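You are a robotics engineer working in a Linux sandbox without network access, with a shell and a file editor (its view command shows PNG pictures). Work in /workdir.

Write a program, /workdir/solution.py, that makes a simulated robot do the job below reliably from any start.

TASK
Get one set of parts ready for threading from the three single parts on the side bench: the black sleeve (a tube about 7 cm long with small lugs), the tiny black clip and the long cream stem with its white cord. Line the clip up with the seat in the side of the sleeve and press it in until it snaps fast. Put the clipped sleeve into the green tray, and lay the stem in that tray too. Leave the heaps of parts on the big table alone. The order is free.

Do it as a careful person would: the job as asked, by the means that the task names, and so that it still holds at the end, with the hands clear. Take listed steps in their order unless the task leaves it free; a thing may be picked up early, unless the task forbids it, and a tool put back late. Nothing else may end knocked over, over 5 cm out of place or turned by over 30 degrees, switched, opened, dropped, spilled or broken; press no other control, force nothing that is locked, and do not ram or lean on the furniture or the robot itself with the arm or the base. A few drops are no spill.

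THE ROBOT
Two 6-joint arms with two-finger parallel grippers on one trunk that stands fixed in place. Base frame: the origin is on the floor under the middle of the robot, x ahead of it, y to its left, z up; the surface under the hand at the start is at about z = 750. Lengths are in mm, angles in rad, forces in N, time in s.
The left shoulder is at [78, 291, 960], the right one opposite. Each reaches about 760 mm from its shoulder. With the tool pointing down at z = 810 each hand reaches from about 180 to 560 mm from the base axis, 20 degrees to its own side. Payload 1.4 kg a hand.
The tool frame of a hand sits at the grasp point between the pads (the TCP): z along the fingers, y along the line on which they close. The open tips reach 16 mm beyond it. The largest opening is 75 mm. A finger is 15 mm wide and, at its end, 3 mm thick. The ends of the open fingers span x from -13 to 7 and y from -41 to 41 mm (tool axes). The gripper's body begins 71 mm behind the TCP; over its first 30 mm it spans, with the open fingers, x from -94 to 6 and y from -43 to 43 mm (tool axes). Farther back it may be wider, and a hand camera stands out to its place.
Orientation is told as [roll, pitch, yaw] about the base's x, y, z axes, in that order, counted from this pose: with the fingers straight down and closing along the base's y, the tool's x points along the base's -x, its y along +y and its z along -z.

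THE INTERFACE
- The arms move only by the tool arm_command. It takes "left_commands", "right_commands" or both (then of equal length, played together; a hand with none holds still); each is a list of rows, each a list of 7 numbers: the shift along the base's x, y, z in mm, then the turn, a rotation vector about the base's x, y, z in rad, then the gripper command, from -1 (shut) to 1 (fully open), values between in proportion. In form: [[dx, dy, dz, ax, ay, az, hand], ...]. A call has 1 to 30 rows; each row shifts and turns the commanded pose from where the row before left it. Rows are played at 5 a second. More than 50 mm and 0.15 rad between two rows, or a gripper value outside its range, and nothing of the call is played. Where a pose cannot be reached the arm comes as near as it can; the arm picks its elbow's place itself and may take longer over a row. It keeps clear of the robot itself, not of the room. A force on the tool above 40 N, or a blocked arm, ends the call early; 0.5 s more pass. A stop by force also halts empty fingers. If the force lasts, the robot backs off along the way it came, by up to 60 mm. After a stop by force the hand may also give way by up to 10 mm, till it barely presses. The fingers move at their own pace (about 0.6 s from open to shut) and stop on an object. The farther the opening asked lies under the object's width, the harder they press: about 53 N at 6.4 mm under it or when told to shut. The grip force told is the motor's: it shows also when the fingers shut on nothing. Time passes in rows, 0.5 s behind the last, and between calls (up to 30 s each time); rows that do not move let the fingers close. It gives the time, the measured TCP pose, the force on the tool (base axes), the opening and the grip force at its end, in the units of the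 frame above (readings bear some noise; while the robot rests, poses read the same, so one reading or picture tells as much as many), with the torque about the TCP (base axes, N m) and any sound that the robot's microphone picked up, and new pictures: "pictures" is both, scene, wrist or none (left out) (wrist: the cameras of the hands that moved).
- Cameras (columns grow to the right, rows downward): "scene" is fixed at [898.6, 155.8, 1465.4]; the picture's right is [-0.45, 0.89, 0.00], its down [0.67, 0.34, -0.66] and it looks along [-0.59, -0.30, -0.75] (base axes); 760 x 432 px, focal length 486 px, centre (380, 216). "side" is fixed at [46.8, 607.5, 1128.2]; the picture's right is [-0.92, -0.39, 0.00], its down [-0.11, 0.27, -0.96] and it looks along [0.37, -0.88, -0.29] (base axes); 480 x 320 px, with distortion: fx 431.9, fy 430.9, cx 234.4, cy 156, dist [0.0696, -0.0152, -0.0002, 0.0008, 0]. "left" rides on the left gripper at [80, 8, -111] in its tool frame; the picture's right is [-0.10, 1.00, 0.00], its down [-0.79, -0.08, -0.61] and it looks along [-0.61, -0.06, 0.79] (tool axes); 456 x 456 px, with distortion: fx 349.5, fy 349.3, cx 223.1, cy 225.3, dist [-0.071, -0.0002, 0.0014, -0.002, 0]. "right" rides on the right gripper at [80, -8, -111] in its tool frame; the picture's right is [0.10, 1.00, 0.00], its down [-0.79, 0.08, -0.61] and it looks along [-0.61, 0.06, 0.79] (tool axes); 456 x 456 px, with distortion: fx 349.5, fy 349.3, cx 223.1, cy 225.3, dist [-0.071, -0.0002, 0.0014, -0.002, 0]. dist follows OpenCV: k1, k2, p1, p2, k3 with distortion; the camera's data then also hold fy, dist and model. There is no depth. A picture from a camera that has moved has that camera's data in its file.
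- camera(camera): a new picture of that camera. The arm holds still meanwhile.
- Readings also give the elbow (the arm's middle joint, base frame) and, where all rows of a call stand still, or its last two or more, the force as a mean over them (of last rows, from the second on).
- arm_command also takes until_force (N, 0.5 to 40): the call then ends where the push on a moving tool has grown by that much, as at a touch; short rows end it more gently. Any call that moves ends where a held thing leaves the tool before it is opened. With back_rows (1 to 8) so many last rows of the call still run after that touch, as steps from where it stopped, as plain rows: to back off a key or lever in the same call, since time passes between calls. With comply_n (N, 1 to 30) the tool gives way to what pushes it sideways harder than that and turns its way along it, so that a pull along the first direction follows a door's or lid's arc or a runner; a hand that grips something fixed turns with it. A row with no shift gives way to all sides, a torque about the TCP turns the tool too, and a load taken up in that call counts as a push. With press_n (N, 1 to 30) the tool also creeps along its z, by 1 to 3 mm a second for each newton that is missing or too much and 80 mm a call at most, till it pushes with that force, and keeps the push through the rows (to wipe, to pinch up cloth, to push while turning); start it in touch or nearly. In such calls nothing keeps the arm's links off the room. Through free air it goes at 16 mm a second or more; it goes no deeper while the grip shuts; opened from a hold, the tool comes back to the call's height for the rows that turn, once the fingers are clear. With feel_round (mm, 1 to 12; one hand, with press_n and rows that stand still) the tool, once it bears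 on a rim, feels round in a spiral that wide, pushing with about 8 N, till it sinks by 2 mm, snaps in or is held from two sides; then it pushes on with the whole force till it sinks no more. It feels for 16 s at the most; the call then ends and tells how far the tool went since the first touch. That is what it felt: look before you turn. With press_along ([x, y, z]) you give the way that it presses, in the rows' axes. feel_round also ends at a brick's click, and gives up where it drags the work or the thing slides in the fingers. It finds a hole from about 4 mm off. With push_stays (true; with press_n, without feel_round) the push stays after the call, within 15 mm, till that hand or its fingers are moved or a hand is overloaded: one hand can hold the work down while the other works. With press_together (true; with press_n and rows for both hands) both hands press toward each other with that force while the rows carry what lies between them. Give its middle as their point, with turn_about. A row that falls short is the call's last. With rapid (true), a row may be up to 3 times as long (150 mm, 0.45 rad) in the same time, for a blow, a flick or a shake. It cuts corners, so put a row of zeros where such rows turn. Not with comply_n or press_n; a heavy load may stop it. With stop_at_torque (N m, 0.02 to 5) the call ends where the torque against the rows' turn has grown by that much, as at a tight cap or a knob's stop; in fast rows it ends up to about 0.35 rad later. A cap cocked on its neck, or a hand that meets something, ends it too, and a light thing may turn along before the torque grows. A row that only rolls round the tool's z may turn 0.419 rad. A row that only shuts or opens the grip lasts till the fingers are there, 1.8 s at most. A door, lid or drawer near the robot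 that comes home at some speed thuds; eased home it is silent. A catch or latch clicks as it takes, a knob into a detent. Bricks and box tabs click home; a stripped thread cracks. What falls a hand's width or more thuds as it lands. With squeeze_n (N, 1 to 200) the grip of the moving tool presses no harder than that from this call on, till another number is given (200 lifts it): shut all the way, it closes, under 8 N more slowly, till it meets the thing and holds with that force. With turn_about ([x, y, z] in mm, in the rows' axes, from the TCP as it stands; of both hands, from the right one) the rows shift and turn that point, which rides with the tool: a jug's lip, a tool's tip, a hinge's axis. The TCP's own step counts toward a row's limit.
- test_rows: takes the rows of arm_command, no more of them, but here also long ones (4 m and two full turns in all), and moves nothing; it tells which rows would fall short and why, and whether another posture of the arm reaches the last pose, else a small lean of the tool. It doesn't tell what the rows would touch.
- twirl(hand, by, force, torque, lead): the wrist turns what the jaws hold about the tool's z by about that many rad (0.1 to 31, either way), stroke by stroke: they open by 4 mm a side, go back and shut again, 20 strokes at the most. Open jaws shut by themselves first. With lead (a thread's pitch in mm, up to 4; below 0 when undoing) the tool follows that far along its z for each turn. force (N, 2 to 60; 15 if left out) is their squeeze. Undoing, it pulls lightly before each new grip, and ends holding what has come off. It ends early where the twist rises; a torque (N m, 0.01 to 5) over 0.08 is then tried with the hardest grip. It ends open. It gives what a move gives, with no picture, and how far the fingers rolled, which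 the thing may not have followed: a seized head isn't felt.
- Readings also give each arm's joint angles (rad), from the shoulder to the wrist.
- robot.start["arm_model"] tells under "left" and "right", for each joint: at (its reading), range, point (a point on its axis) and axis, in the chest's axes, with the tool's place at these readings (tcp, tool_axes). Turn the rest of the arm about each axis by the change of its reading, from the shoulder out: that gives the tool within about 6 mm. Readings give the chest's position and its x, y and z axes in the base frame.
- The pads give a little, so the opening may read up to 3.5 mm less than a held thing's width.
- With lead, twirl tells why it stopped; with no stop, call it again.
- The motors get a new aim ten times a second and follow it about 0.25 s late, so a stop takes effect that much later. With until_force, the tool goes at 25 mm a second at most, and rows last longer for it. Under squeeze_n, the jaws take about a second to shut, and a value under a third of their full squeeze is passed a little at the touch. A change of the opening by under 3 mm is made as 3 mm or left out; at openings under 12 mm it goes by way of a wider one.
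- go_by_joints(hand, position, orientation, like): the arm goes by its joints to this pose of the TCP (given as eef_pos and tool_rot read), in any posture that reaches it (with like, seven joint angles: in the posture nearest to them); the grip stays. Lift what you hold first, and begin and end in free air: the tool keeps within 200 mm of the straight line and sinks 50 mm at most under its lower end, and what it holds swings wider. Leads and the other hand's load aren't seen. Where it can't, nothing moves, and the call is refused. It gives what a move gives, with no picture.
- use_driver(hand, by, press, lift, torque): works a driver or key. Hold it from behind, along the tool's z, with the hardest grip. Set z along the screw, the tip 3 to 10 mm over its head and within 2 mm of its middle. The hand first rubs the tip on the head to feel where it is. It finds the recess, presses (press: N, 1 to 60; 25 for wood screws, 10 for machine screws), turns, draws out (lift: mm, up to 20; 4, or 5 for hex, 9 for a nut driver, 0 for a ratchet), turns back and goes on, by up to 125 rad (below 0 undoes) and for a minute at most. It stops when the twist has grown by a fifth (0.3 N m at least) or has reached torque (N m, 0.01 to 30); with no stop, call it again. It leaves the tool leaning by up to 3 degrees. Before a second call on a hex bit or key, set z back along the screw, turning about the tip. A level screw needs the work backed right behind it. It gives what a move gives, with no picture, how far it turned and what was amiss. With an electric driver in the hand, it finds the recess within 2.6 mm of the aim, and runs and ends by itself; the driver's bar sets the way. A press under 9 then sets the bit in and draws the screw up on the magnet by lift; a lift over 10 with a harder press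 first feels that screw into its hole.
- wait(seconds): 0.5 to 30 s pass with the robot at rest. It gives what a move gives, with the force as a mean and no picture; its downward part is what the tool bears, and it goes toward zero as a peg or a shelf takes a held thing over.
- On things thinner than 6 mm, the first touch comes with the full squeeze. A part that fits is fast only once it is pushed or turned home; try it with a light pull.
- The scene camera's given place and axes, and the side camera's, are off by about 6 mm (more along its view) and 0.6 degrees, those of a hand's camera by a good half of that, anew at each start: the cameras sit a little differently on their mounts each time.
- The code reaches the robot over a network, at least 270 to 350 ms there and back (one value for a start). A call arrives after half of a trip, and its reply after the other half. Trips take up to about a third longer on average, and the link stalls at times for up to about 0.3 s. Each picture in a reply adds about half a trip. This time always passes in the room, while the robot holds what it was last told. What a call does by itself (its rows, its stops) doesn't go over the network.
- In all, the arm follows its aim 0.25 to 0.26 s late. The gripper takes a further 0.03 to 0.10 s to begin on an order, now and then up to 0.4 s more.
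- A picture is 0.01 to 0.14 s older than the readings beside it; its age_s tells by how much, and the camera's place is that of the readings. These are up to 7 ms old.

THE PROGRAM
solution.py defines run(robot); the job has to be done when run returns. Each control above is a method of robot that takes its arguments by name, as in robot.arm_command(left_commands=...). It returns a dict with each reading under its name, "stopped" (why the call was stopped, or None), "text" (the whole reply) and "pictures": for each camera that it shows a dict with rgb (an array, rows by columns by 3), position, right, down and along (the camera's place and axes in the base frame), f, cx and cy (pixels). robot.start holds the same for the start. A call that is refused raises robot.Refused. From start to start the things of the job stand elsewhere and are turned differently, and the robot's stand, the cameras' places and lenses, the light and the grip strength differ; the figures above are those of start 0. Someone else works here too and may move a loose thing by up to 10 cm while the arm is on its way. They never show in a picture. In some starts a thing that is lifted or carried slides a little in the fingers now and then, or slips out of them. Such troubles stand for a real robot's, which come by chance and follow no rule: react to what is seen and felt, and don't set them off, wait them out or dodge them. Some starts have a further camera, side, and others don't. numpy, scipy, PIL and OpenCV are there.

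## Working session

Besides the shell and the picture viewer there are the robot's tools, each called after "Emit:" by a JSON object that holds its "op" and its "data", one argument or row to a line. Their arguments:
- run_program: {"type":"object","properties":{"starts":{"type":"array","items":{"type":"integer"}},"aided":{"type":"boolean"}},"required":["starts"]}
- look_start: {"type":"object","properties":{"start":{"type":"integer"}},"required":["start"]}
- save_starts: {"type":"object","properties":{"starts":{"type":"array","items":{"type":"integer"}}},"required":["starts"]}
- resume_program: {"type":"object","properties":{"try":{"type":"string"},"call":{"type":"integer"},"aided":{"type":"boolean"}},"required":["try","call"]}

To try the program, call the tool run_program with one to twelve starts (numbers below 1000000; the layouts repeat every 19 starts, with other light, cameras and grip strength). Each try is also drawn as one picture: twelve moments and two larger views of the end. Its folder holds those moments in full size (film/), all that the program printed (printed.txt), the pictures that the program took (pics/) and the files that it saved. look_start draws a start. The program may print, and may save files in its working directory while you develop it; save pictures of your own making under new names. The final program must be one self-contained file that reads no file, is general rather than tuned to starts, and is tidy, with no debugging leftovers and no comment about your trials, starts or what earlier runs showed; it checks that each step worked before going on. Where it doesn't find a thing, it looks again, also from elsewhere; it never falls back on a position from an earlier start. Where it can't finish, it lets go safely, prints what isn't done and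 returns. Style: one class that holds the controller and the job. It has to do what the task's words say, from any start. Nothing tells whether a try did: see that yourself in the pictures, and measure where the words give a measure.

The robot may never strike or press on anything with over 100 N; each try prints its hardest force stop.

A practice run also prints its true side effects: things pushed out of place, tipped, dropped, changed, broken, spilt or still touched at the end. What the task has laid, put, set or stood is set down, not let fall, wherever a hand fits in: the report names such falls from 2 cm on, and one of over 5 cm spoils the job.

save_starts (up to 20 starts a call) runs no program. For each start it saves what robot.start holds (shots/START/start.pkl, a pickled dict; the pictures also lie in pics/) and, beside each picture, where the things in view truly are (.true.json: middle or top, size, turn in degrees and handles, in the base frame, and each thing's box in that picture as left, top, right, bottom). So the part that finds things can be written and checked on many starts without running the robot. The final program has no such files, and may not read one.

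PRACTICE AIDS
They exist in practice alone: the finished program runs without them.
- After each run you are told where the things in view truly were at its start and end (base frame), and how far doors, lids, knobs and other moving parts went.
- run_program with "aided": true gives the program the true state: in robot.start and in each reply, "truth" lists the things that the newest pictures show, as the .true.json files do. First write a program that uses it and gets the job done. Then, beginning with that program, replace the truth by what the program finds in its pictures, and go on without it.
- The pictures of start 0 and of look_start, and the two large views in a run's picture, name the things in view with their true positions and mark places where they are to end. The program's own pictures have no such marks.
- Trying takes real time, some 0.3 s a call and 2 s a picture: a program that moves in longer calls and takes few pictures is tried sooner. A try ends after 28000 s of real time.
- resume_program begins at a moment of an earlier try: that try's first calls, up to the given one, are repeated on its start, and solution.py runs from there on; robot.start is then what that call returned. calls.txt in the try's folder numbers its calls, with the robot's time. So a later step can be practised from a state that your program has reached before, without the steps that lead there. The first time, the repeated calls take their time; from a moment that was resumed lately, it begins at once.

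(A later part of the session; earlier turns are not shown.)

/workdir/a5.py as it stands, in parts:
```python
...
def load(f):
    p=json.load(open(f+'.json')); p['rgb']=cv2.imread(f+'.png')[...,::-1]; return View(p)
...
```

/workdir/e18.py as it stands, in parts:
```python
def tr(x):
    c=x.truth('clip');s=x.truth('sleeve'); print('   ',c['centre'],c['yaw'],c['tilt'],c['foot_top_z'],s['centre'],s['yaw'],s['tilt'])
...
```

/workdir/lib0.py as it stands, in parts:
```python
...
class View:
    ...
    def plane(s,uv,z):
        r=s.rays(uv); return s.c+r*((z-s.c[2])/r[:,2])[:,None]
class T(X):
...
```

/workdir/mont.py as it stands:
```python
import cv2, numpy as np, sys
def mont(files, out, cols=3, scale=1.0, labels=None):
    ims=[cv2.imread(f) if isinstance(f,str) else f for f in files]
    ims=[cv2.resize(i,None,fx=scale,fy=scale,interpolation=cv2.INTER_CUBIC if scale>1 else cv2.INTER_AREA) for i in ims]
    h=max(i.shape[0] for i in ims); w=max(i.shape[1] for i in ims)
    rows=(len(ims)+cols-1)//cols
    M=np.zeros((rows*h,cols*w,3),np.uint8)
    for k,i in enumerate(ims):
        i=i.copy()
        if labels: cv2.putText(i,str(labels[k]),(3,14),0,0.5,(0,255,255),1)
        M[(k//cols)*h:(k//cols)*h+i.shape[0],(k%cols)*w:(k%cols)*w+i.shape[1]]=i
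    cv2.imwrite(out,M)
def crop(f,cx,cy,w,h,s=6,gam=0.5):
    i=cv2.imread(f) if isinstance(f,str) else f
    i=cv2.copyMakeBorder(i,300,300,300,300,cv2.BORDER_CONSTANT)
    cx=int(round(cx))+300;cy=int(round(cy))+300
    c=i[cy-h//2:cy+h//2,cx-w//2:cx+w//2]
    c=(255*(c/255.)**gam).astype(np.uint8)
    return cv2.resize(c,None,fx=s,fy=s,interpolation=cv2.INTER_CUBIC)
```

```bash
cd /workdir
mkdir -p src && python3 - <<'E'
import pickle,json,numpy as np,cv2
exec(open('lib0.py').read())
for i in (0,2,4,9,10,16,17):
    s=pickle.load(open(f'shots/{i}/start.pkl','rb'))
    for c in ('scene','right'):
        v=View(s['pictures'][c]); a=v.rgb.astype(float)
        R,G,B=a.transpose(2,0,1)
        green=(G>1.15*R)&(G>40); wood=(R>1.2*G)&(G>1.15*B)&(R>60)
        cream=(G>0.83*R)&(G<1.03*R)&(B<0.8*G)&(R>130)
        print(i,c,'wood',np.percentile(a[wood],[5,50,95],axis=0).round().astype(int).tolist(),'green',np.percentile(a[green],[5,50,95],axis=0).round().astype(int).tolist() if green.any() else 0,'cream',cream.sum(),np.percentile(a[cream],[50],axis=0).round().astype(int).tolist() if cream.any() else 0)
print(s['pictures']['right'].keys(), s['pictures']['scene'].keys())
E
```

```text
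0 scene wood [[113, 78, 51], [152, 107, 72], [181, 130, 91]] green [[39, 74, 50], [75, 127, 92], [92, 139, 103]] cream 249 [[168, 143, 105]]
0 right wood [[107, 79, 56], [166, 123, 87], [197, 154, 121]] green [[25, 44, 28], [120, 163, 136], [136, 178, 150]] cream 829 [[186, 163, 127]]
2 scene wood [[122, 89, 56], [160, 119, 78], [181, 138, 92]] green [[48, 90, 61], [78, 138, 97], [97, 150, 109]] cream 965 [[138, 127, 100]]
2 right wood [[132, 99, 68], [191, 141, 96], [225, 175, 129]] green [[28, 47, 28], [143, 188, 150], [160, 203, 165]] cream 830 [[196, 177, 134]]
4 scene wood [[102, 69, 44], [134, 92, 60], [153, 108, 73]] green [[38, 69, 46], [64, 109, 76], [78, 119, 86]] cream 147 [[201, 178, 132]]
4 right wood [[101, 71, 49], [157, 109, 74], [181, 131, 94]] green [[24, 42, 25], [116, 148, 118], [132, 161, 131]] cream 1216 [[212, 189, 141]]
9 scene wood [[124, 95, 65], [187, 127, 89], [230, 156, 105]] green [[56, 92, 63], [100, 156, 110], [116, 169, 122]] cream 387 [[157, 148, 104]]
9 right wood [[112, 81, 57], [238, 172, 120], [255, 202, 155]] green [[32, 59, 38], [168, 214, 177], [198, 247, 204]] cream 3742 [[255, 215, 162]]
10 scene wood [[101, 72, 48], [142, 104, 73], [159, 119, 86]] green [[45, 82, 59], [67, 124, 91], [80, 133, 100]] cream 217 [[188, 169, 130]]
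10 right wood [[98, 73, 52], [157, 118, 85], [186, 146, 115]] green [[24, 44, 29], [113, 155, 131], [127, 169, 145]] cream 819 [[172, 153, 119]]
16 scene wood [[102, 74, 47], [141, 104, 68], [163, 122, 81]] green [[35, 61, 39], [60, 111, 77], [72, 123, 87]] cream 279 [[163, 138, 104]]
16 right wood [[116, 86, 60], [164, 118, 79], [200, 150, 103]] green [[37, 55, 34], [134, 191, 148], [147, 201, 158]] cream 546 [[186, 160, 124]]
17 scene wood [[102, 72, 46], [153, 113, 77], [183, 139, 103]] green [[26, 50, 32], [83, 130, 98], [95, 141, 109]] cream 412 [[165, 142, 109]]
17 right wood [[128, 92, 60], [165, 117, 78], [202, 149, 101]] green [[39, 54, 32], [130, 186, 143], [148, 195, 156]] cream 668 [[214, 188, 136]]
dict_keys(['position', 'right', 'down', 'along', 'f', 'cx', 'cy', 'fy', 'dist', 'model', 'age_s', 'rgb']) dict_keys(['position', 'right', 'down', 'along', 'f', 'cx', 'cy', 'age_s', 'rgb'])
```

```bash
cd /workdir && cat > src/geo.py <<'E'
"""Snap the clip into the sleeve, then lay the sleeve and the stem in the green tray.

Lengths are in mm, angles in rad. The pose of a thing is [x, y, z, roll, pitch, yaw] in the base
frame; its shape is a list of convex parts, each given by its corner points.
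"""
import itertools
from types import SimpleNamespace

import cv2
import numpy as np
from scipy.ndimage import map_coordinates
from scipy.spatial.transform import Rotation

TABLE = 750.0
UP = np.array([0.0, 0.0, 1.0])
FINGERS_DOWN = np.diag([-1.0, 1.0, -1.0])
HANDS = ("left", "right")
JOINTS = [0, 1, 3, 4, 5, 6]                      # the readings that belong to real joints
STIFFNESS = np.array([80e3, 80e3, 80e3, 10e3, 10e3, 10e3])    # N mm / rad
FULL_GAP = 75.0
TIP = np.array([1.4, 0.0, 16.0])                 # middle of the fingers' ends, tool frame


# ---------------------------------------------------------------- geometry

def turn(vector):
    return Rotation.from_rotvec(vector).as_matrix()


def turn_between(start, end):
    return Rotation.from_matrix(end @ start.T).as_rotvec()


def heading(yaw):
    return np.array([np.cos(yaw), np.sin(yaw), 0.0])


def wrap(angle, period=2 * np.pi):
    return (angle + period / 2) % period - period / 2


def attitude(yaw, lean=(0, 0, 0)):
    """Tool axes: fingers down, turned by yaw, then leaned by a rotation vector."""
    return turn(lean) @ turn(yaw * UP) @ FINGERS_DOWN


def yaw_and_lean(axes):
    """The inverse of attitude."""
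    axis = np.cross(UP, -axes[:, 2])
    lean = axis / np.sinc(np.arccos(np.clip(-axes[2, 2], -1, 1)) / np.pi)
    level = turn(-lean) @ axes
    return np.arctan2(-level[1, 0], -level[0, 0]), lean


def axes_of(pose):
    return Rotation.from_euler("xyz", pose[3:]).as_matrix()


def placed(parts, pose):
    axes = axes_of(pose)
    return [part @ axes.T + pose[:3] for part in parts]


def local(points, pose):
    return (points - pose[:3]) @ axes_of(pose)


def box(xs, ys, zs):
    return np.array(list(itertools.product(xs, ys, zs)), float)


def tube(*rings):
    """A body round the x axis, from its (x, radius) rings."""
    a = np.linspace(0, 2 * np.pi, 36, endpoint=False)
    return np.vstack([np.c_[np.full(len(a), x), r * np.cos(a), r * np.sin(a)] for x, r in rings])


def rounded_plate(half_x, half_y, radius, z):
    a = np.linspace(0, np.pi / 2, 5)
    corner = np.c_[half_x - radius + radius * np.cos(a), half_y - radius + radius * np.sin(a)]
    ring = np.vstack([corner * signs for signs in itertools.product((1, -1), repeat=2)])
    return np.c_[ring, np.full(len(ring), z)]


def fingertips(gap):
    """The last 20 mm of both fingers, tool frame."""
    return [np.vstack([box((6.6, -3.85), (s * gap / 2, s * (gap / 2 + 2.8)), (16,)),
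                       box((6.6, -24.9), (s * gap / 2, s * (gap / 2 + 6.3)), (-4,))]) for s in (-1, 1)]


def finger_roots(gap):
    """The rest of both fingers and the gripper's body, tool frame."""
    roots = [np.vstack([box((6.6, -25), (s * gap / 2, s * (gap / 2 + 6.3)), (-4,)),
                        box((6.6, -80), (s * gap / 2, s * (gap / 2 + 34)), (-60,))]) for s in (-1, 1)]
    return roots + [box((10, -94), (-75, 75), (-56, -75))]


# ---------------------------------------------------------------- the things

SLEEVE = ([tube((-34, 8.4), (-6.65, 8.4)), tube((-6.65, 7.5), (15.2, 7.5)), tube((15.2, 7.5), (34, 7.7))]
          + [tube((x - 0.8, 8.8), (x + 0.8, 8.8)) for x in (10.6, 15.2)]
          + [box((x - 0.8, x + 0.8), (-11.1, 11.1), (-2.2, 2.2)) for x in (-8.4, 10.6, 15.2)]
          + [box((-4, 8.1), (-4.2, 4.2), (0, 8.1))])
SLEEVE_RADIUS = 8.4
SEAT = np.array([1.5, 0.0, 8.1])                 # middle of the seat's rim, on the sleeve
CLIP = [box((-6, 6), (-4, 4), (-2.5, 2.5))]
CLIP_HEIGHT = 5.0
TRAY_HALF = np.array([170.0, 100.0])
TRAY_HEIGHT = 45.0
TRAY = [np.vstack([rounded_plate(170, 100, 20, TRAY_HEIGHT), rounded_plate(162, 92, 16, 0)])]
STEM_LENGTH = 225.0                              # from the head's end to the end of the white tip
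E
cat > src/see.py <<'E'


# ---------------------------------------------------------------- pictures

def make_view(picture):
    """A picture with its camera model and the colour measures that tell the things apart."""
    u, _, vt = np.linalg.svd(np.array([picture["right"], picture["down"], picture["along"]], float).T)
    matrix = np.array([[picture["f"], 0, picture["cx"]],
                       [0, picture.get("fy", picture["f"]), picture["cy"]], [0, 0, 1]], float)
    rgb = cv2.GaussianBlur(np.asarray(picture["rgb"], np.float32), (0, 0), 0.6)
    r, g, b = np.log(cv2.GaussianBlur(rgb, (0, 0), 0.8) + 8).transpose(2, 0, 1)
    return SimpleNamespace(
        eye=np.array(picture["position"], float), axes=u @ vt, matrix=matrix,
        lens=np.array(picture.get("dist", [0] * 5), float), size=np.array(rgb.shape[1::-1]), hidden=[],
        rgb=rgb, warm=rgb @ np.float32([1, 0.2, -0.35]), orange=rgb @ np.float32([1, 0, -0.8]),
        yellow=2 * g - r - b, green=(g - r > 0.06) & (g - b > 0.1),
        wood=(r - g > 0.12) & (g - b > 0.08))


def project(view, points):
    q = (np.atleast_2d(points) - view.eye) @ view.axes
    x, y = (q[:, :2] / np.maximum(q[:, 2:], 5)).T.clip(-1.5, 1.5)
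    k1, k2, p1, p2, k3 = view.lens
    r = x * x + y * y
    k = 1 + r * (k1 + r * (k2 + r * k3))
    bent = np.c_[x * k + 2 * p1 * x * y + p2 * (r + 2 * x * x), y * k + p1 * (r + 2 * y * y) + 2 * p2 * x * y]
    return bent * np.diag(view.matrix)[:2] + view.matrix[:2, 2]


def on_plane(view, pixels, z):
    flat = cv2.undistortPoints(np.array(pixels, float).reshape(-1, 1, 2), view.matrix, view.lens)[:, 0]
    rays = np.c_[flat, np.ones(len(flat))] @ view.axes.T
    return view.eye + rays * ((z - view.eye[2]) / np.minimum(rays[:, 2:], -1e-3))


def silhouette(view, parts):
    mask = np.zeros(view.size[::-1], np.uint8)
    for part in parts:
        cv2.fillConvexPoly(mask, cv2.convexHull(project(view, part).round().astype(np.int32)), 1)
    return mask


def disc(diameter):
    return cv2.getStructuringElement(cv2.MORPH_ELLIPSE, (int(diameter) | 1,) * 2)


def grown(mask, pixels):
    return cv2.dilate(mask.astype(np.uint8), disc(2 * pixels + 1)) > 0


def pixels_per_mm(view):
    return view.matrix[0, 0] / max(view.eye[2] - TABLE, 100)


def patches(view, mask, z):
    """The mask's connected patches that have wood round them, measured on a level plane."""
    count, labels, stats, _ = cv2.connectedComponentsWithStats(mask.astype(np.uint8))
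    for k in range(1, count):
        if stats[k, cv2.CC_STAT_AREA] < 5:
            continue
        left, top, width, height = stats[k, :4]
        window = np.s_[max(top - 8, 0):top + height + 8, max(left - 8, 0):left + width + 8]
        own = labels[window] == k
        ring = grown(own, 6) & ~grown(own, 3)
        if view.wood[window][ring].mean() < 0.55:
            continue
        rows, columns = np.nonzero(labels == k)
        points = on_plane(view, np.c_[columns, rows], z)
        spread, directions = np.linalg.eigh(np.cov(points[:, :2].T))
        yield SimpleNamespace(
            points=points, middle=points.mean(0), yaw=np.arctan2(directions[1, 1], directions[0, 1]),
            length=np.sqrt(12 * spread[1]), width=np.sqrt(12 * max(spread[0], 0)), pixels=(rows, columns))


def find_black_parts(view):
    """Poses at which the picture may show the sleeve and the clip, the likeliest first."""
    shade = view.orange / np.maximum(
        cv2.morphologyEx(view.orange, cv2.MORPH_CLOSE, disc(34 * pixels_per_mm(view))), 10)
    mask = (shade < 0.45) & ~grown(silhouette(view, view.hidden) | view.green, 2)
    found = {"sleeve": [], "clip": []}
    for patch in patches(view, mask, TABLE + 5):
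        for name, length, width, z in (("sleeve", 72, 20, SLEEVE_RADIUS), ("clip", 12, 8.5, CLIP_HEIGHT / 2)):
            misfit = (np.hypot(np.log(patch.length / length), 0.7 * np.log((patch.width + 1) / (width + 1)))
                      + 0.5 * shade[patch.pixels].min())
            if misfit < (0.45 if name == "sleeve" else 0.8):
                middle = on_plane(view, project(view, patch.middle), TABLE + z)[0]
                found[name].append((misfit, np.r_[middle, 0, 0, patch.yaw]))
    return {name: [pose for _, pose in sorted(hits, key=lambda hit: hit[0])] for name, hits in found.items()}


def find_stems(view):
    """The two ends of each straight cream-coloured stretch in the picture, the longest first."""
    scale = pixels_per_mm(view)
    yellow = cv2.GaussianBlur(view.yellow, (0, 0), max(0.5, scale))
    excess = cv2.morphologyEx(yellow, cv2.MORPH_TOPHAT, disc(22 * scale))
    mask = (excess > 0.085) & ~grown(silhouette(view, view.hidden) | view.green, 3)
    stems = []
    for patch in patches(view, mask, TABLE + 4):
        if 40 < patch.length < 260 and patch.width < min(18, patch.length / 4):
            along = (patch.points - patch.middle) @ heading(patch.yaw)
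            stems.append(patch.middle + np.outer([along.min(), along.max()], heading(patch.yaw)))
    return sorted(stems, key=lambda ends: -np.linalg.norm(ends[1] - ends[0]))


def find_tray(view):
    """The pose of the tray, if the picture shows most of it."""
    mask = cv2.morphologyEx(view.green.astype(np.uint8), cv2.MORPH_OPEN, disc(5))
    count, labels, stats, _ = cv2.connectedComponentsWithStats(mask)
    for k in 1 + np.argsort(-stats[1:, cv2.CC_STAT_AREA])[:3]:
        rows, columns = np.nonzero(labels == k)
        points = on_plane(view, np.c_[columns, rows], TABLE + 0.8 * TRAY_HEIGHT)[:, :2]
        middle, (a, b), degrees = cv2.minAreaRect(points.astype(np.float32))
        if not (250 < max(a, b) < 420 and 120 < min(a, b) < 280):
            continue
        guess = np.r_[middle, TABLE + 2, 0, 0, np.radians(degrees + (90 if b > a else 0))]
        pose, score = fit_tray(view, guess, 25)
        if score > 0.3:
            return pose
    return None


def fit_tray(view, guess, reach):
    image = 200 - 160 * cv2.GaussianBlur(view.green.astype(np.float32), (0, 0), 1.0)
    return fit_outline(view, image, lambda pose: placed(TRAY, pose), guess, (30, 30, 3, 0, 0, 0.1),
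                       reach, step=4)


def outside(polygon, pixels):
    """How far each pixel lies outside a convex polygon."""
    edges = np.roll(polygon, -1, 0) - polygon
    normals = np.c_[edges[:, 1], -edges[:, 0]] / np.maximum(np.hypot(*edges.T), 1e-9)[:, None]
    return (pixels @ normals.T - (normals * polygon).sum(1)).max(1)


def outline(view, parts, step):
    """Visible samples of the parts' common outline: two corner numbers, a blend and the normal."""
    pixels = [project(view, part) for part in parts]
    hulls = [cv2.convexHull(p.astype(np.float32), returnPoints=False)[:, 0] for p in pixels]
    polygons = [p[hull] for p, hull in zip(pixels, hulls)]
    covers = [cv2.convexHull(project(view, part).astype(np.float32))[:, 0] for part in view.hidden]
    samples, first = [], 0
    for polygon, hull, part in zip(polygons, hulls, parts):
        edges = np.roll(polygon, -1, 0) - polygon
        lengths = np.hypot(*edges.T)
        marks = np.r_[0, np.cumsum(lengths)]
        arc = np.arange(step / 2, marks[-1], step)
        i = np.searchsorted(marks, arc) - 1
        blend = (arc - marks[i]) / lengths[i]
        at = polygon[i] + edges[i] * blend[:, None]
        normals = np.c_[edges[i, 1], -edges[i, 0]] / lengths[i, None]
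        seen = ((at > 4) & (at < view.size - 5)).all(1)
        for other in polygons:
            if other is not polygon:
                seen &= (outside(other, at) > 0) & (outside(other, at + 2 * normals) > 0.5)
        for cover in covers:
            seen &= (outside(cover, at) > 2.5) & (outside(cover, at + 3 * normals) > 2.5)
        samples.append(np.c_[first + hull[i], first + np.roll(hull, -1)[i], blend, normals][seen])
        first += len(part)
    samples = np.vstack(samples)
    return samples[:, 0].astype(int), samples[:, 1].astype(int), samples[:, 2:3], samples[:, 3:]


def nearest_edges(image, at, normals, reach):
    """Distance along each normal to the best dark-to-bright edge, and that edge's strength."""
    steps = np.arange(-reach - 1, reach + 1.01, 0.5)
    profile = 0
    for side in (-0.7, 0, 0.7):
        p = (at + side * normals[:, ::-1] * (-1, 1))[:, None] + steps[:, None] * normals[:, None]
        profile = profile + map_coordinates(image, [p[..., 1], p[..., 0]], order=1, mode="nearest") / 3
    slope, steps = profile[:, 2:] - profile[:, :-2], steps[1:-1]
    merit = slope / np.sqrt(np.maximum(profile[:, 1:-1], 0) + 40) * np.exp(-0.3 * (steps / reach) ** 2)
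    i = np.argmax(merit[:, 1:-1], 1) + 1
    before, peak, after = (slope[np.arange(len(at)), i + k] for k in (-1, 0, 1))
    between = 0.5 * (before - after) / np.minimum(before - 2 * peak + after, -1e-6)
    return steps[i] + 0.5 * between.clip(-1, 1), peak


def fit_outline(view, image, shape, guess, spread, reach, step=1.5, keep=None):
    """Fit the parameters of shape to a dark figure's edges; gives them and the share that fits.

    spread is how far each parameter may be off the guess, reach how many pixels the outline may be.
    """
    guess, spread = np.array(guess, float), np.array(spread, float)
    free, x = np.nonzero(spread)[0], guess.copy()
    for radius in [r for r in (40, 25, 16, 12, 8, 5, 3, 2, 2) if r <= reach]:
        a, b, blend, normals = outline(view, shape(x), step)

        def pixels(values):
            corners = np.vstack(shape(values))
            return project(view, corners[a] * (1 - blend) + corners[b] * blend)

        if len(a) and keep:
            kept = keep(pixels(x))
            a, b, blend, normals = a[kept], b[kept], blend[kept], normals[kept]
        if len(a) < 8:
            return guess, 0.0
        at = pixels(x)
        gaps, strength = nearest_edges(image, at, normals, radius)
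        trust = ((strength - 2) / 8).clip(0, 1)
        slopes = np.array([((pixels(x + 1e-3 * np.diag(spread)[j]) - at) * normals).sum(1) * 1e3 for j in free]).T
        move = np.zeros(len(free))
        for softness in (radius, radius / 2, radius / 3, max(radius / 5, 0.5), max(radius / 5, 0.5)):
            weight = 1.5 * trust / (1 + ((gaps - slopes @ move) / softness) ** 2) ** 2
            move = np.linalg.solve(slopes.T @ (slopes * weight[:, None]) + np.eye(len(free)),
                                   slopes.T @ (weight * gaps) - (x - guess)[free] / spread[free])
        x[free] += move * spread[free]
    return x, float(np.mean((abs(gaps - slopes @ move) < 1) * trust))
E
cat > t1.py <<'E'
import pickle,json,sys,time
exec(open('src/geo.py').read()+open('src/see.py').read())
np.set_printoptions(linewidth=220,suppress=True,precision=0)
def truths(i):
    d={}
    for c in ('scene','left','right','side'):
        try:
            for t in json.load(open(f'shots/{i}/pics/000_{c}.true.json'))['things']: d.setdefault(t['name'].split()[-1],t)
        except FileNotFoundError: pass
    return d
if __name__=='__main__':
  for i in map(int,sys.argv[2:]):
    s=pickle.load(open(f'shots/{i}/start.pkl','rb')); T=truths(i)
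    for c in sys.argv[1].split(','):
        t0=time.time(); v=make_view(s['pictures'][c])
        if c!='scene':
            p=np.array(s[c+'_eef_pos']); R=Rotation.from_euler('xyz',s[c+'_tool_rot']).as_matrix()@FINGERS_DOWN
            v.hidden=[f@R.T+p for f in fingertips(75)+finger_roots(75)]
        b=find_black_parts(v); st=find_stems(v); tr=find_tray(v)
        out=f'{i} {c} {time.time()-t0:.1f}s'
        for n in b: out+=f' {n} '+' '.join(str(p[:2]-T[n]['centre'][:2]) for p in b[n][:3])
        head=np.array(T['stem']['centre'])-101*heading(np.radians(T['stem']['yaw']))
        out+=' stem '+' '.join(f"{min(((e-head)[:2] for e in s_),key=np.linalg.norm)} L{np.linalg.norm(s_[1]-s_[0]):.0f} y{np.degrees(wrap(np.arctan2(*(s_[1]-s_[0])[1::-1])-np.radians(T['stem']['yaw']),np.pi)):.0f}" for s_ in st[:3])
        if tr is not None: out+=f" tray {tr[:3]-np.r_[T['tray']['centre'][:2],750]} {np.degrees(wrap(tr[5]-np.radians(T['tray']['yaw']+90),np.pi)):.1f}"
        print(out)
E
python3 t1.py scene $(seq 0 18)
```

```text
0 scene 0.1s sleeve [-8.  1.] clip [ 530. -361.] [-6.  1.] stem [-10.  -1.] L92 y1 tray [ 3.  8. 17.] -0.5
1 scene 0.1s sleeve [ -1. -11.] clip [ -1. -12.] [-130. -315.] [-121. -230.] stem [  1. -10.] L95 y0 tray [ 8. -9. 19.] 0.1
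2 scene 0.0s sleeve [ -3. -12.] clip  stem [ -3. -14.] L95 y1 tray [-1. -6.  3.] -3.0
3 scene 0.1s sleeve [-6. -5.] [ 405. -472.] clip [-6. -6.] [-166.  -33.] stem [-12.  -9.] L74 y2 tray [ 3. -1.  8.] 0.4
4 scene 0.1s sleeve [12. -2.] clip [-71.  59.] [14. -1.] stem [8. 1.] L87 y-1 tray [13. -1. 15.] -1.1
5 scene 0.1s sleeve [-3. -9.] clip [ -1. -10.] [ 545. -436.] stem [ -3. -11.] L86 y1 tray [ 6. -5. 10.] 0.1
6 scene 0.1s sleeve [-3.  7.] clip [-1.  6.] stem [-2.  7.] L91 y-0 tray [ 3. 12.  8.] 0.3
7 scene 0.1s sleeve [ 1. -8.] [354. 497.] [-219.  760.] clip [-2. -8.] [325. 605.] stem [ -5. -10.] L109 y-2 [-870.  861.] L49 y80 tray [ 7. -5. 13.] -0.6
8 scene 0.1s sleeve [ 3. -8.] clip [  4. -11.] [  20. -172.] stem [  3. -16.] L119 y2 tray [ 7. -8.  8.] -0.4
9 scene 0.0s sleeve [-6.  3.] clip [-166. -190.] [-5.  4.] stem [-9.  4.] L105 y-1 tray [-2. -0. 15.] -2.0
10 scene 0.1s sleeve [ 7. -6.] clip [ 8. -7.] stem [ 2. -2.] L73 y-2 tray [ 5. -3. 10.] -1.0
11 scene 0.1s sleeve [ 2. -1.] clip [-237.   74.] [-247.   82.] [-250.  124.] stem [-3. 21.] L84 y0 tray [5. 3. 2.] -0.5
12 scene 0.1s sleeve [10.  5.] clip [10.  5.] stem [8. 4.] L95 y-0 tray [19.  1. 25.] -1.9
13 scene 0.1s sleeve [-11.   6.] clip [-11.   6.] stem [-15.   5.] L97 y-0 tray [-1.  8. 17.] -0.1
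14 scene 0.1s sleeve [ 2. 10.] [ 314. -651.] clip [2. 8.] stem [2. 6.] L94 y-0 tray [20.  9. 25.] 0.2
15 scene 0.1s sleeve [7. 6.] clip [10.  9.] stem [ 3. 10.] L71 y-1 tray [14.  8. 15.] -1.0
16 scene 0.1s sleeve [27. 19.] clip [27. 22.] stem  tray [25. 21. 10.] -0.4
17 scene 0.1s sleeve [-17.  -3.] clip [-17.  -3.] [466. 632.] [346. 537.] stem [-15.  -0.] L113 y0 [-435.  616.] L62 y31 tray [-2. -8. 23.] 0.3
18 scene 0.1s sleeve [6. 5.] clip [ 463. -566.] [7. 4.] [ 566. -348.] stem [10.  5.] L92 y-0 tray [14.  8. 12.] -0.1
```

```bash
cd /workdir && cat > t2.py <<'E'
from t1 import *
from mont import *
ims=[]
for i in (8,14,16):
    s=pickle.load(open(f'shots/{i}/start.pkl','rb')); T=truths(i); v=make_view(s['pictures']['scene'])
    tr=find_tray(v); im=cv2.resize(s['pictures']['scene']['rgb'][...,::-1],None,fx=2.4,fy=2.4,interpolation=cv2.INTER_CUBIC)
    for p in project(v,placed(TRAY,tr)[0]): cv2.circle(im,tuple(((p+.5)*2.4).astype(int).tolist()),1,(0,0,255),-1)
    c=project(v,np.array(T['tray']['centre'])-[40,0,0])[0]*2.4
    ims.append(crop(im,c[0],c[1],620,440,1,1))
for i in (2,11):
    s=pickle.load(open(f'shots/{i}/start.pkl','rb')); T=truths(i); v=make_view(s['pictures']['scene'])
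    c=project(v,np.array(T['clip']['centre']))[0]
    ims.append(crop(s['pictures']['scene']['rgb'][...,::-1].copy(),c[0],c[1],100,72,6,1))
ims.append(cv2.imread('runs/017_start0/ta.png')[:440])
mont(ims,'v/m.png',3,1)
E
python3 t2.py
```

```text
(no output)
```

View /workdir/v/m.png

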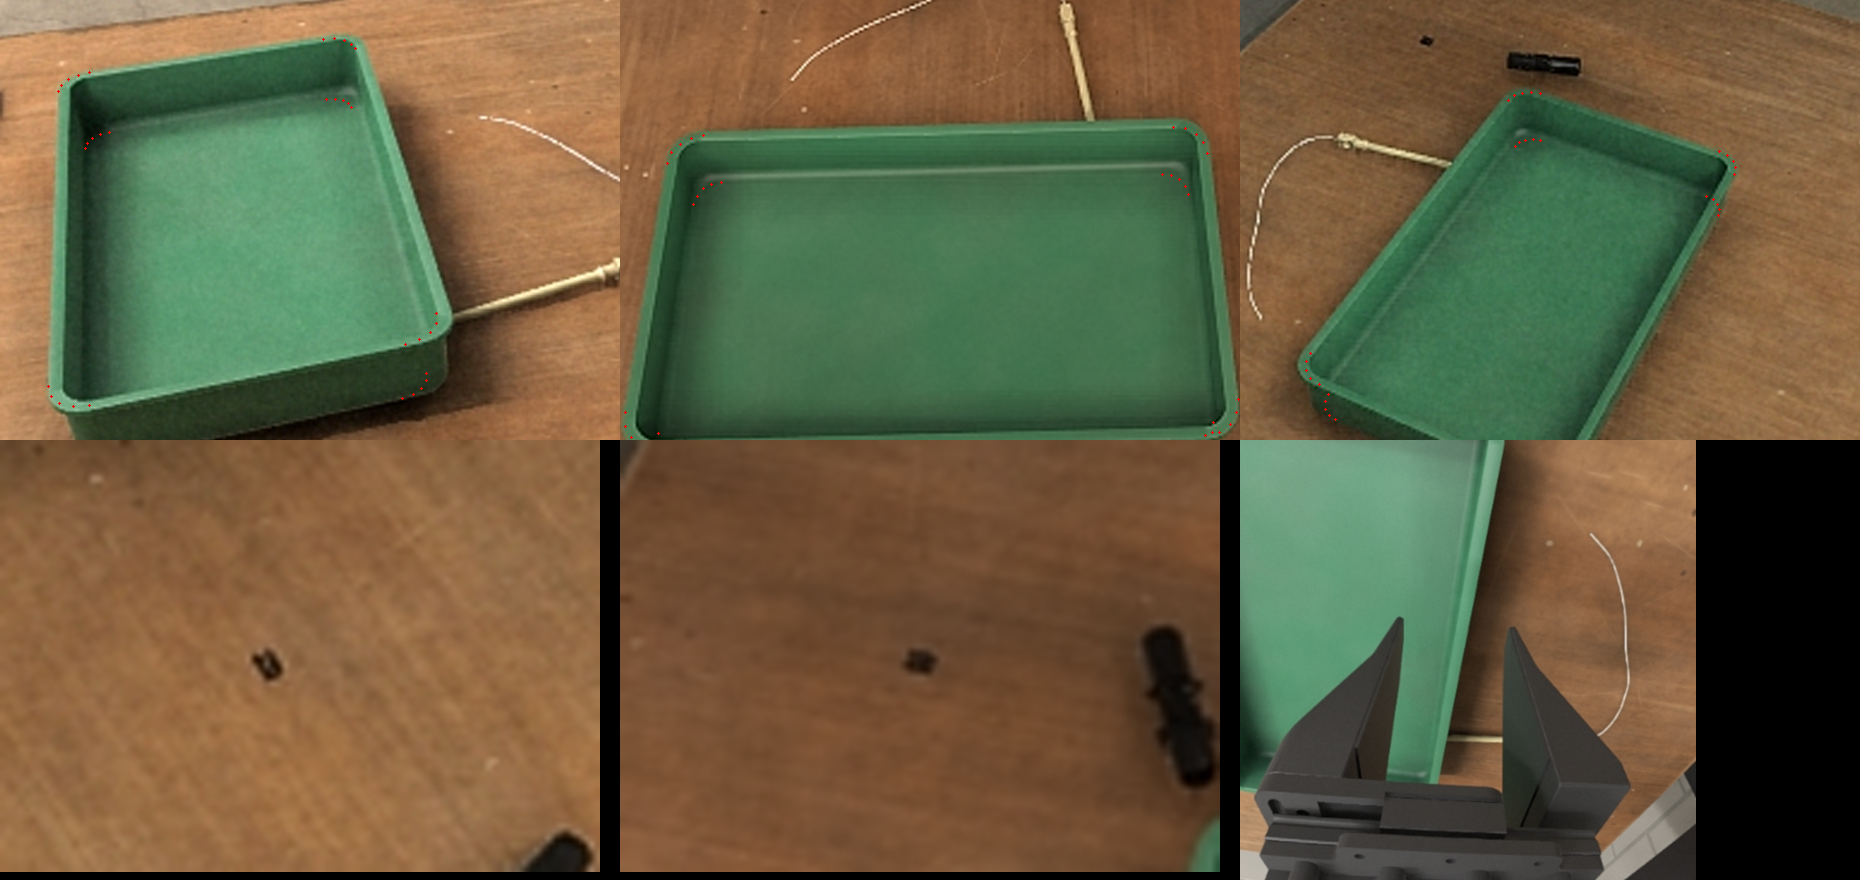

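```bash
cd /workdir && cat > t3.py <<'E'
from t1 import *
np.set_printoptions(precision=1)
def shape(x):
    return placed([np.vstack([rounded_plate(170+x[6],100+x[6],x[8]+x[6],z) for z in (x[9]-3,x[9])]),np.vstack([rounded_plate(170+x[7],100+x[7],x[8],0),rounded_plate(170,100,x[8],x[9]-3)])],x[:6])
X=[]
for i in range(19):
    s=pickle.load(open(f'shots/{i}/start.pkl','rb')); T=truths(i); v=make_view(s['pictures']['scene'])
    tr=find_tray(v); tr[2]=754
    image = 200 - 160 * cv2.GaussianBlur(v.green.astype(np.float32), (0, 0), 1.0)
    x,sc=fit_outline(v,image,shape,np.r_[tr,5,-2,14,45],[30,30,0,.03,.03,.1,5,5,5,0],12,step=3)
    X.append(np.r_[x[6:],sc]); print(i,x[:2]-T['tray']['centre'][:2],np.degrees(x[3:5]),x[6:],round(sc,2))
print(np.mean(X,0))
E
python3 t3.py | tail -8
python3 - <<'E'
exec(open('/workdir/t1.py').read().split("if __name__")[0])
s=pickle.load(open('/workdir/shots/16/start.pkl','rb')); v=make_view(s['pictures']['scene'])
scale=pixels_per_mm(v); yellow = cv2.GaussianBlur(v.yellow, (0, 0), max(0.5, scale))
ex = cv2.morphologyEx(yellow, cv2.MORPH_TOPHAT, disc(22 * scale))
c=project(v,np.array([533,-60,754.])+[27,20,0])[0].astype(int)
print((ex[c[1]-7:c[1]+7,c[0]-20:c[0]+20:3]*100).round())
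E
```

```text
12 [10.1  2.4] [ 0.6 -0.9] [ 6.9 -2.4 15.2 45. ] 1.0
13 [-10.1   6.6] [ 1.6 -1.2] [ 4.  -4.  15.1 45. ] 0.99
14 [7.7 7.2] [ 1.  -1.4] [ 6.  -3.8 15.  45. ] 0.98
15 [2.4 6.7] [ 0.6 -0.7] [ 3.8 -3.9 13.6 45. ] 0.99
16 [19.2 15. ] [-1.  -0.7] [ 3.8 -4.4 14.4 45. ] 0.99
17 [-14.3  -0.5] [-1.   1.1] [ 6.  -2.  13.9 45. ] 0.98
18 [6.6 3.2] [ 1.3 -2. ] [ 4.9 -3.2 14.1 45. ] 0.96
[ 4.7 -3.5 14.5 45.   1. ]
[[ 9. 11.  9.  9.  8.  6.  2.  0.  0.  1.  3.  2.  1.  0.]
 [11. 13.  9.  8.  8.  8.  6.  3.  2.  1.  2.  2.  1.  0.]
 [10. 13.  9.  7.  8.  8.  9.  7.  4.  2.  3.  1.  2.  0.]
 [ 7. 10. 10.  7.  9.  8. 10. 11.  8.  5.  4.  2.  3.  1.]
 [ 6.  7.  9.  7. 10.  9. 10. 12. 10.  8.  7.  5.  5.  4.]
 [ 5.  3.  7.  6.  9. 10. 10. 12. 10. 10. 10.  9.  9.  7.]
 [ 3.  1.  5.  4.  5.  8. 11. 14. 12. 10. 10. 11. 12. 10.]
 [ 2.  0.  3.  3.  1.  5.  9. 15. 15. 10. 10. 11. 12. 10.]
 [ 1.  1.  3.  3.  0.  3.  6. 14. 15. 10. 11. 11. 11. 10.]
 [ 1.  2.  3.  4.  1.  3.  4.  9. 10.  9. 11. 12. 12.  8.]
 [ 1.  2.  3.  3.  1.  2.  3.  7.  4.  5.  8. 12. 13.  9.]
 [ 1.  3.  2.  3.  1.  0.  2.  6.  1.  3.  3.  8. 11.  7.]
 [ 1.  3.  2.  2.  0.  0.  1.  4.  0.  2.  0.  2.  5.  6.]
 [ 1.  3.  2.  2.  0.  0.  1.  3.  0.  3.  0.  0.  0.  2.]]
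```

```bash
cd /workdir && ls
```

```text
a10.py
a11.py
a12.py
a13.py
a14.py
a2.py
a3.py
a4.py
a5.py
a6.py
a8.py
a8b.py
a9.py
e1.py
e10.py
e11.py
e12.py
e13.py
e14.py
e15.py
e16.py
e17.py
e18.py
e2.py
e3.py
e4.py
e5.py
e6.py
e7.py
e8.py
e9.py
fit0.py
lib0.py
look0.py
mod0.py
mont.py
pics
runs
shots
solution.py
src
st0.py
start0
t1.py
t2.py
t3.py
v
```

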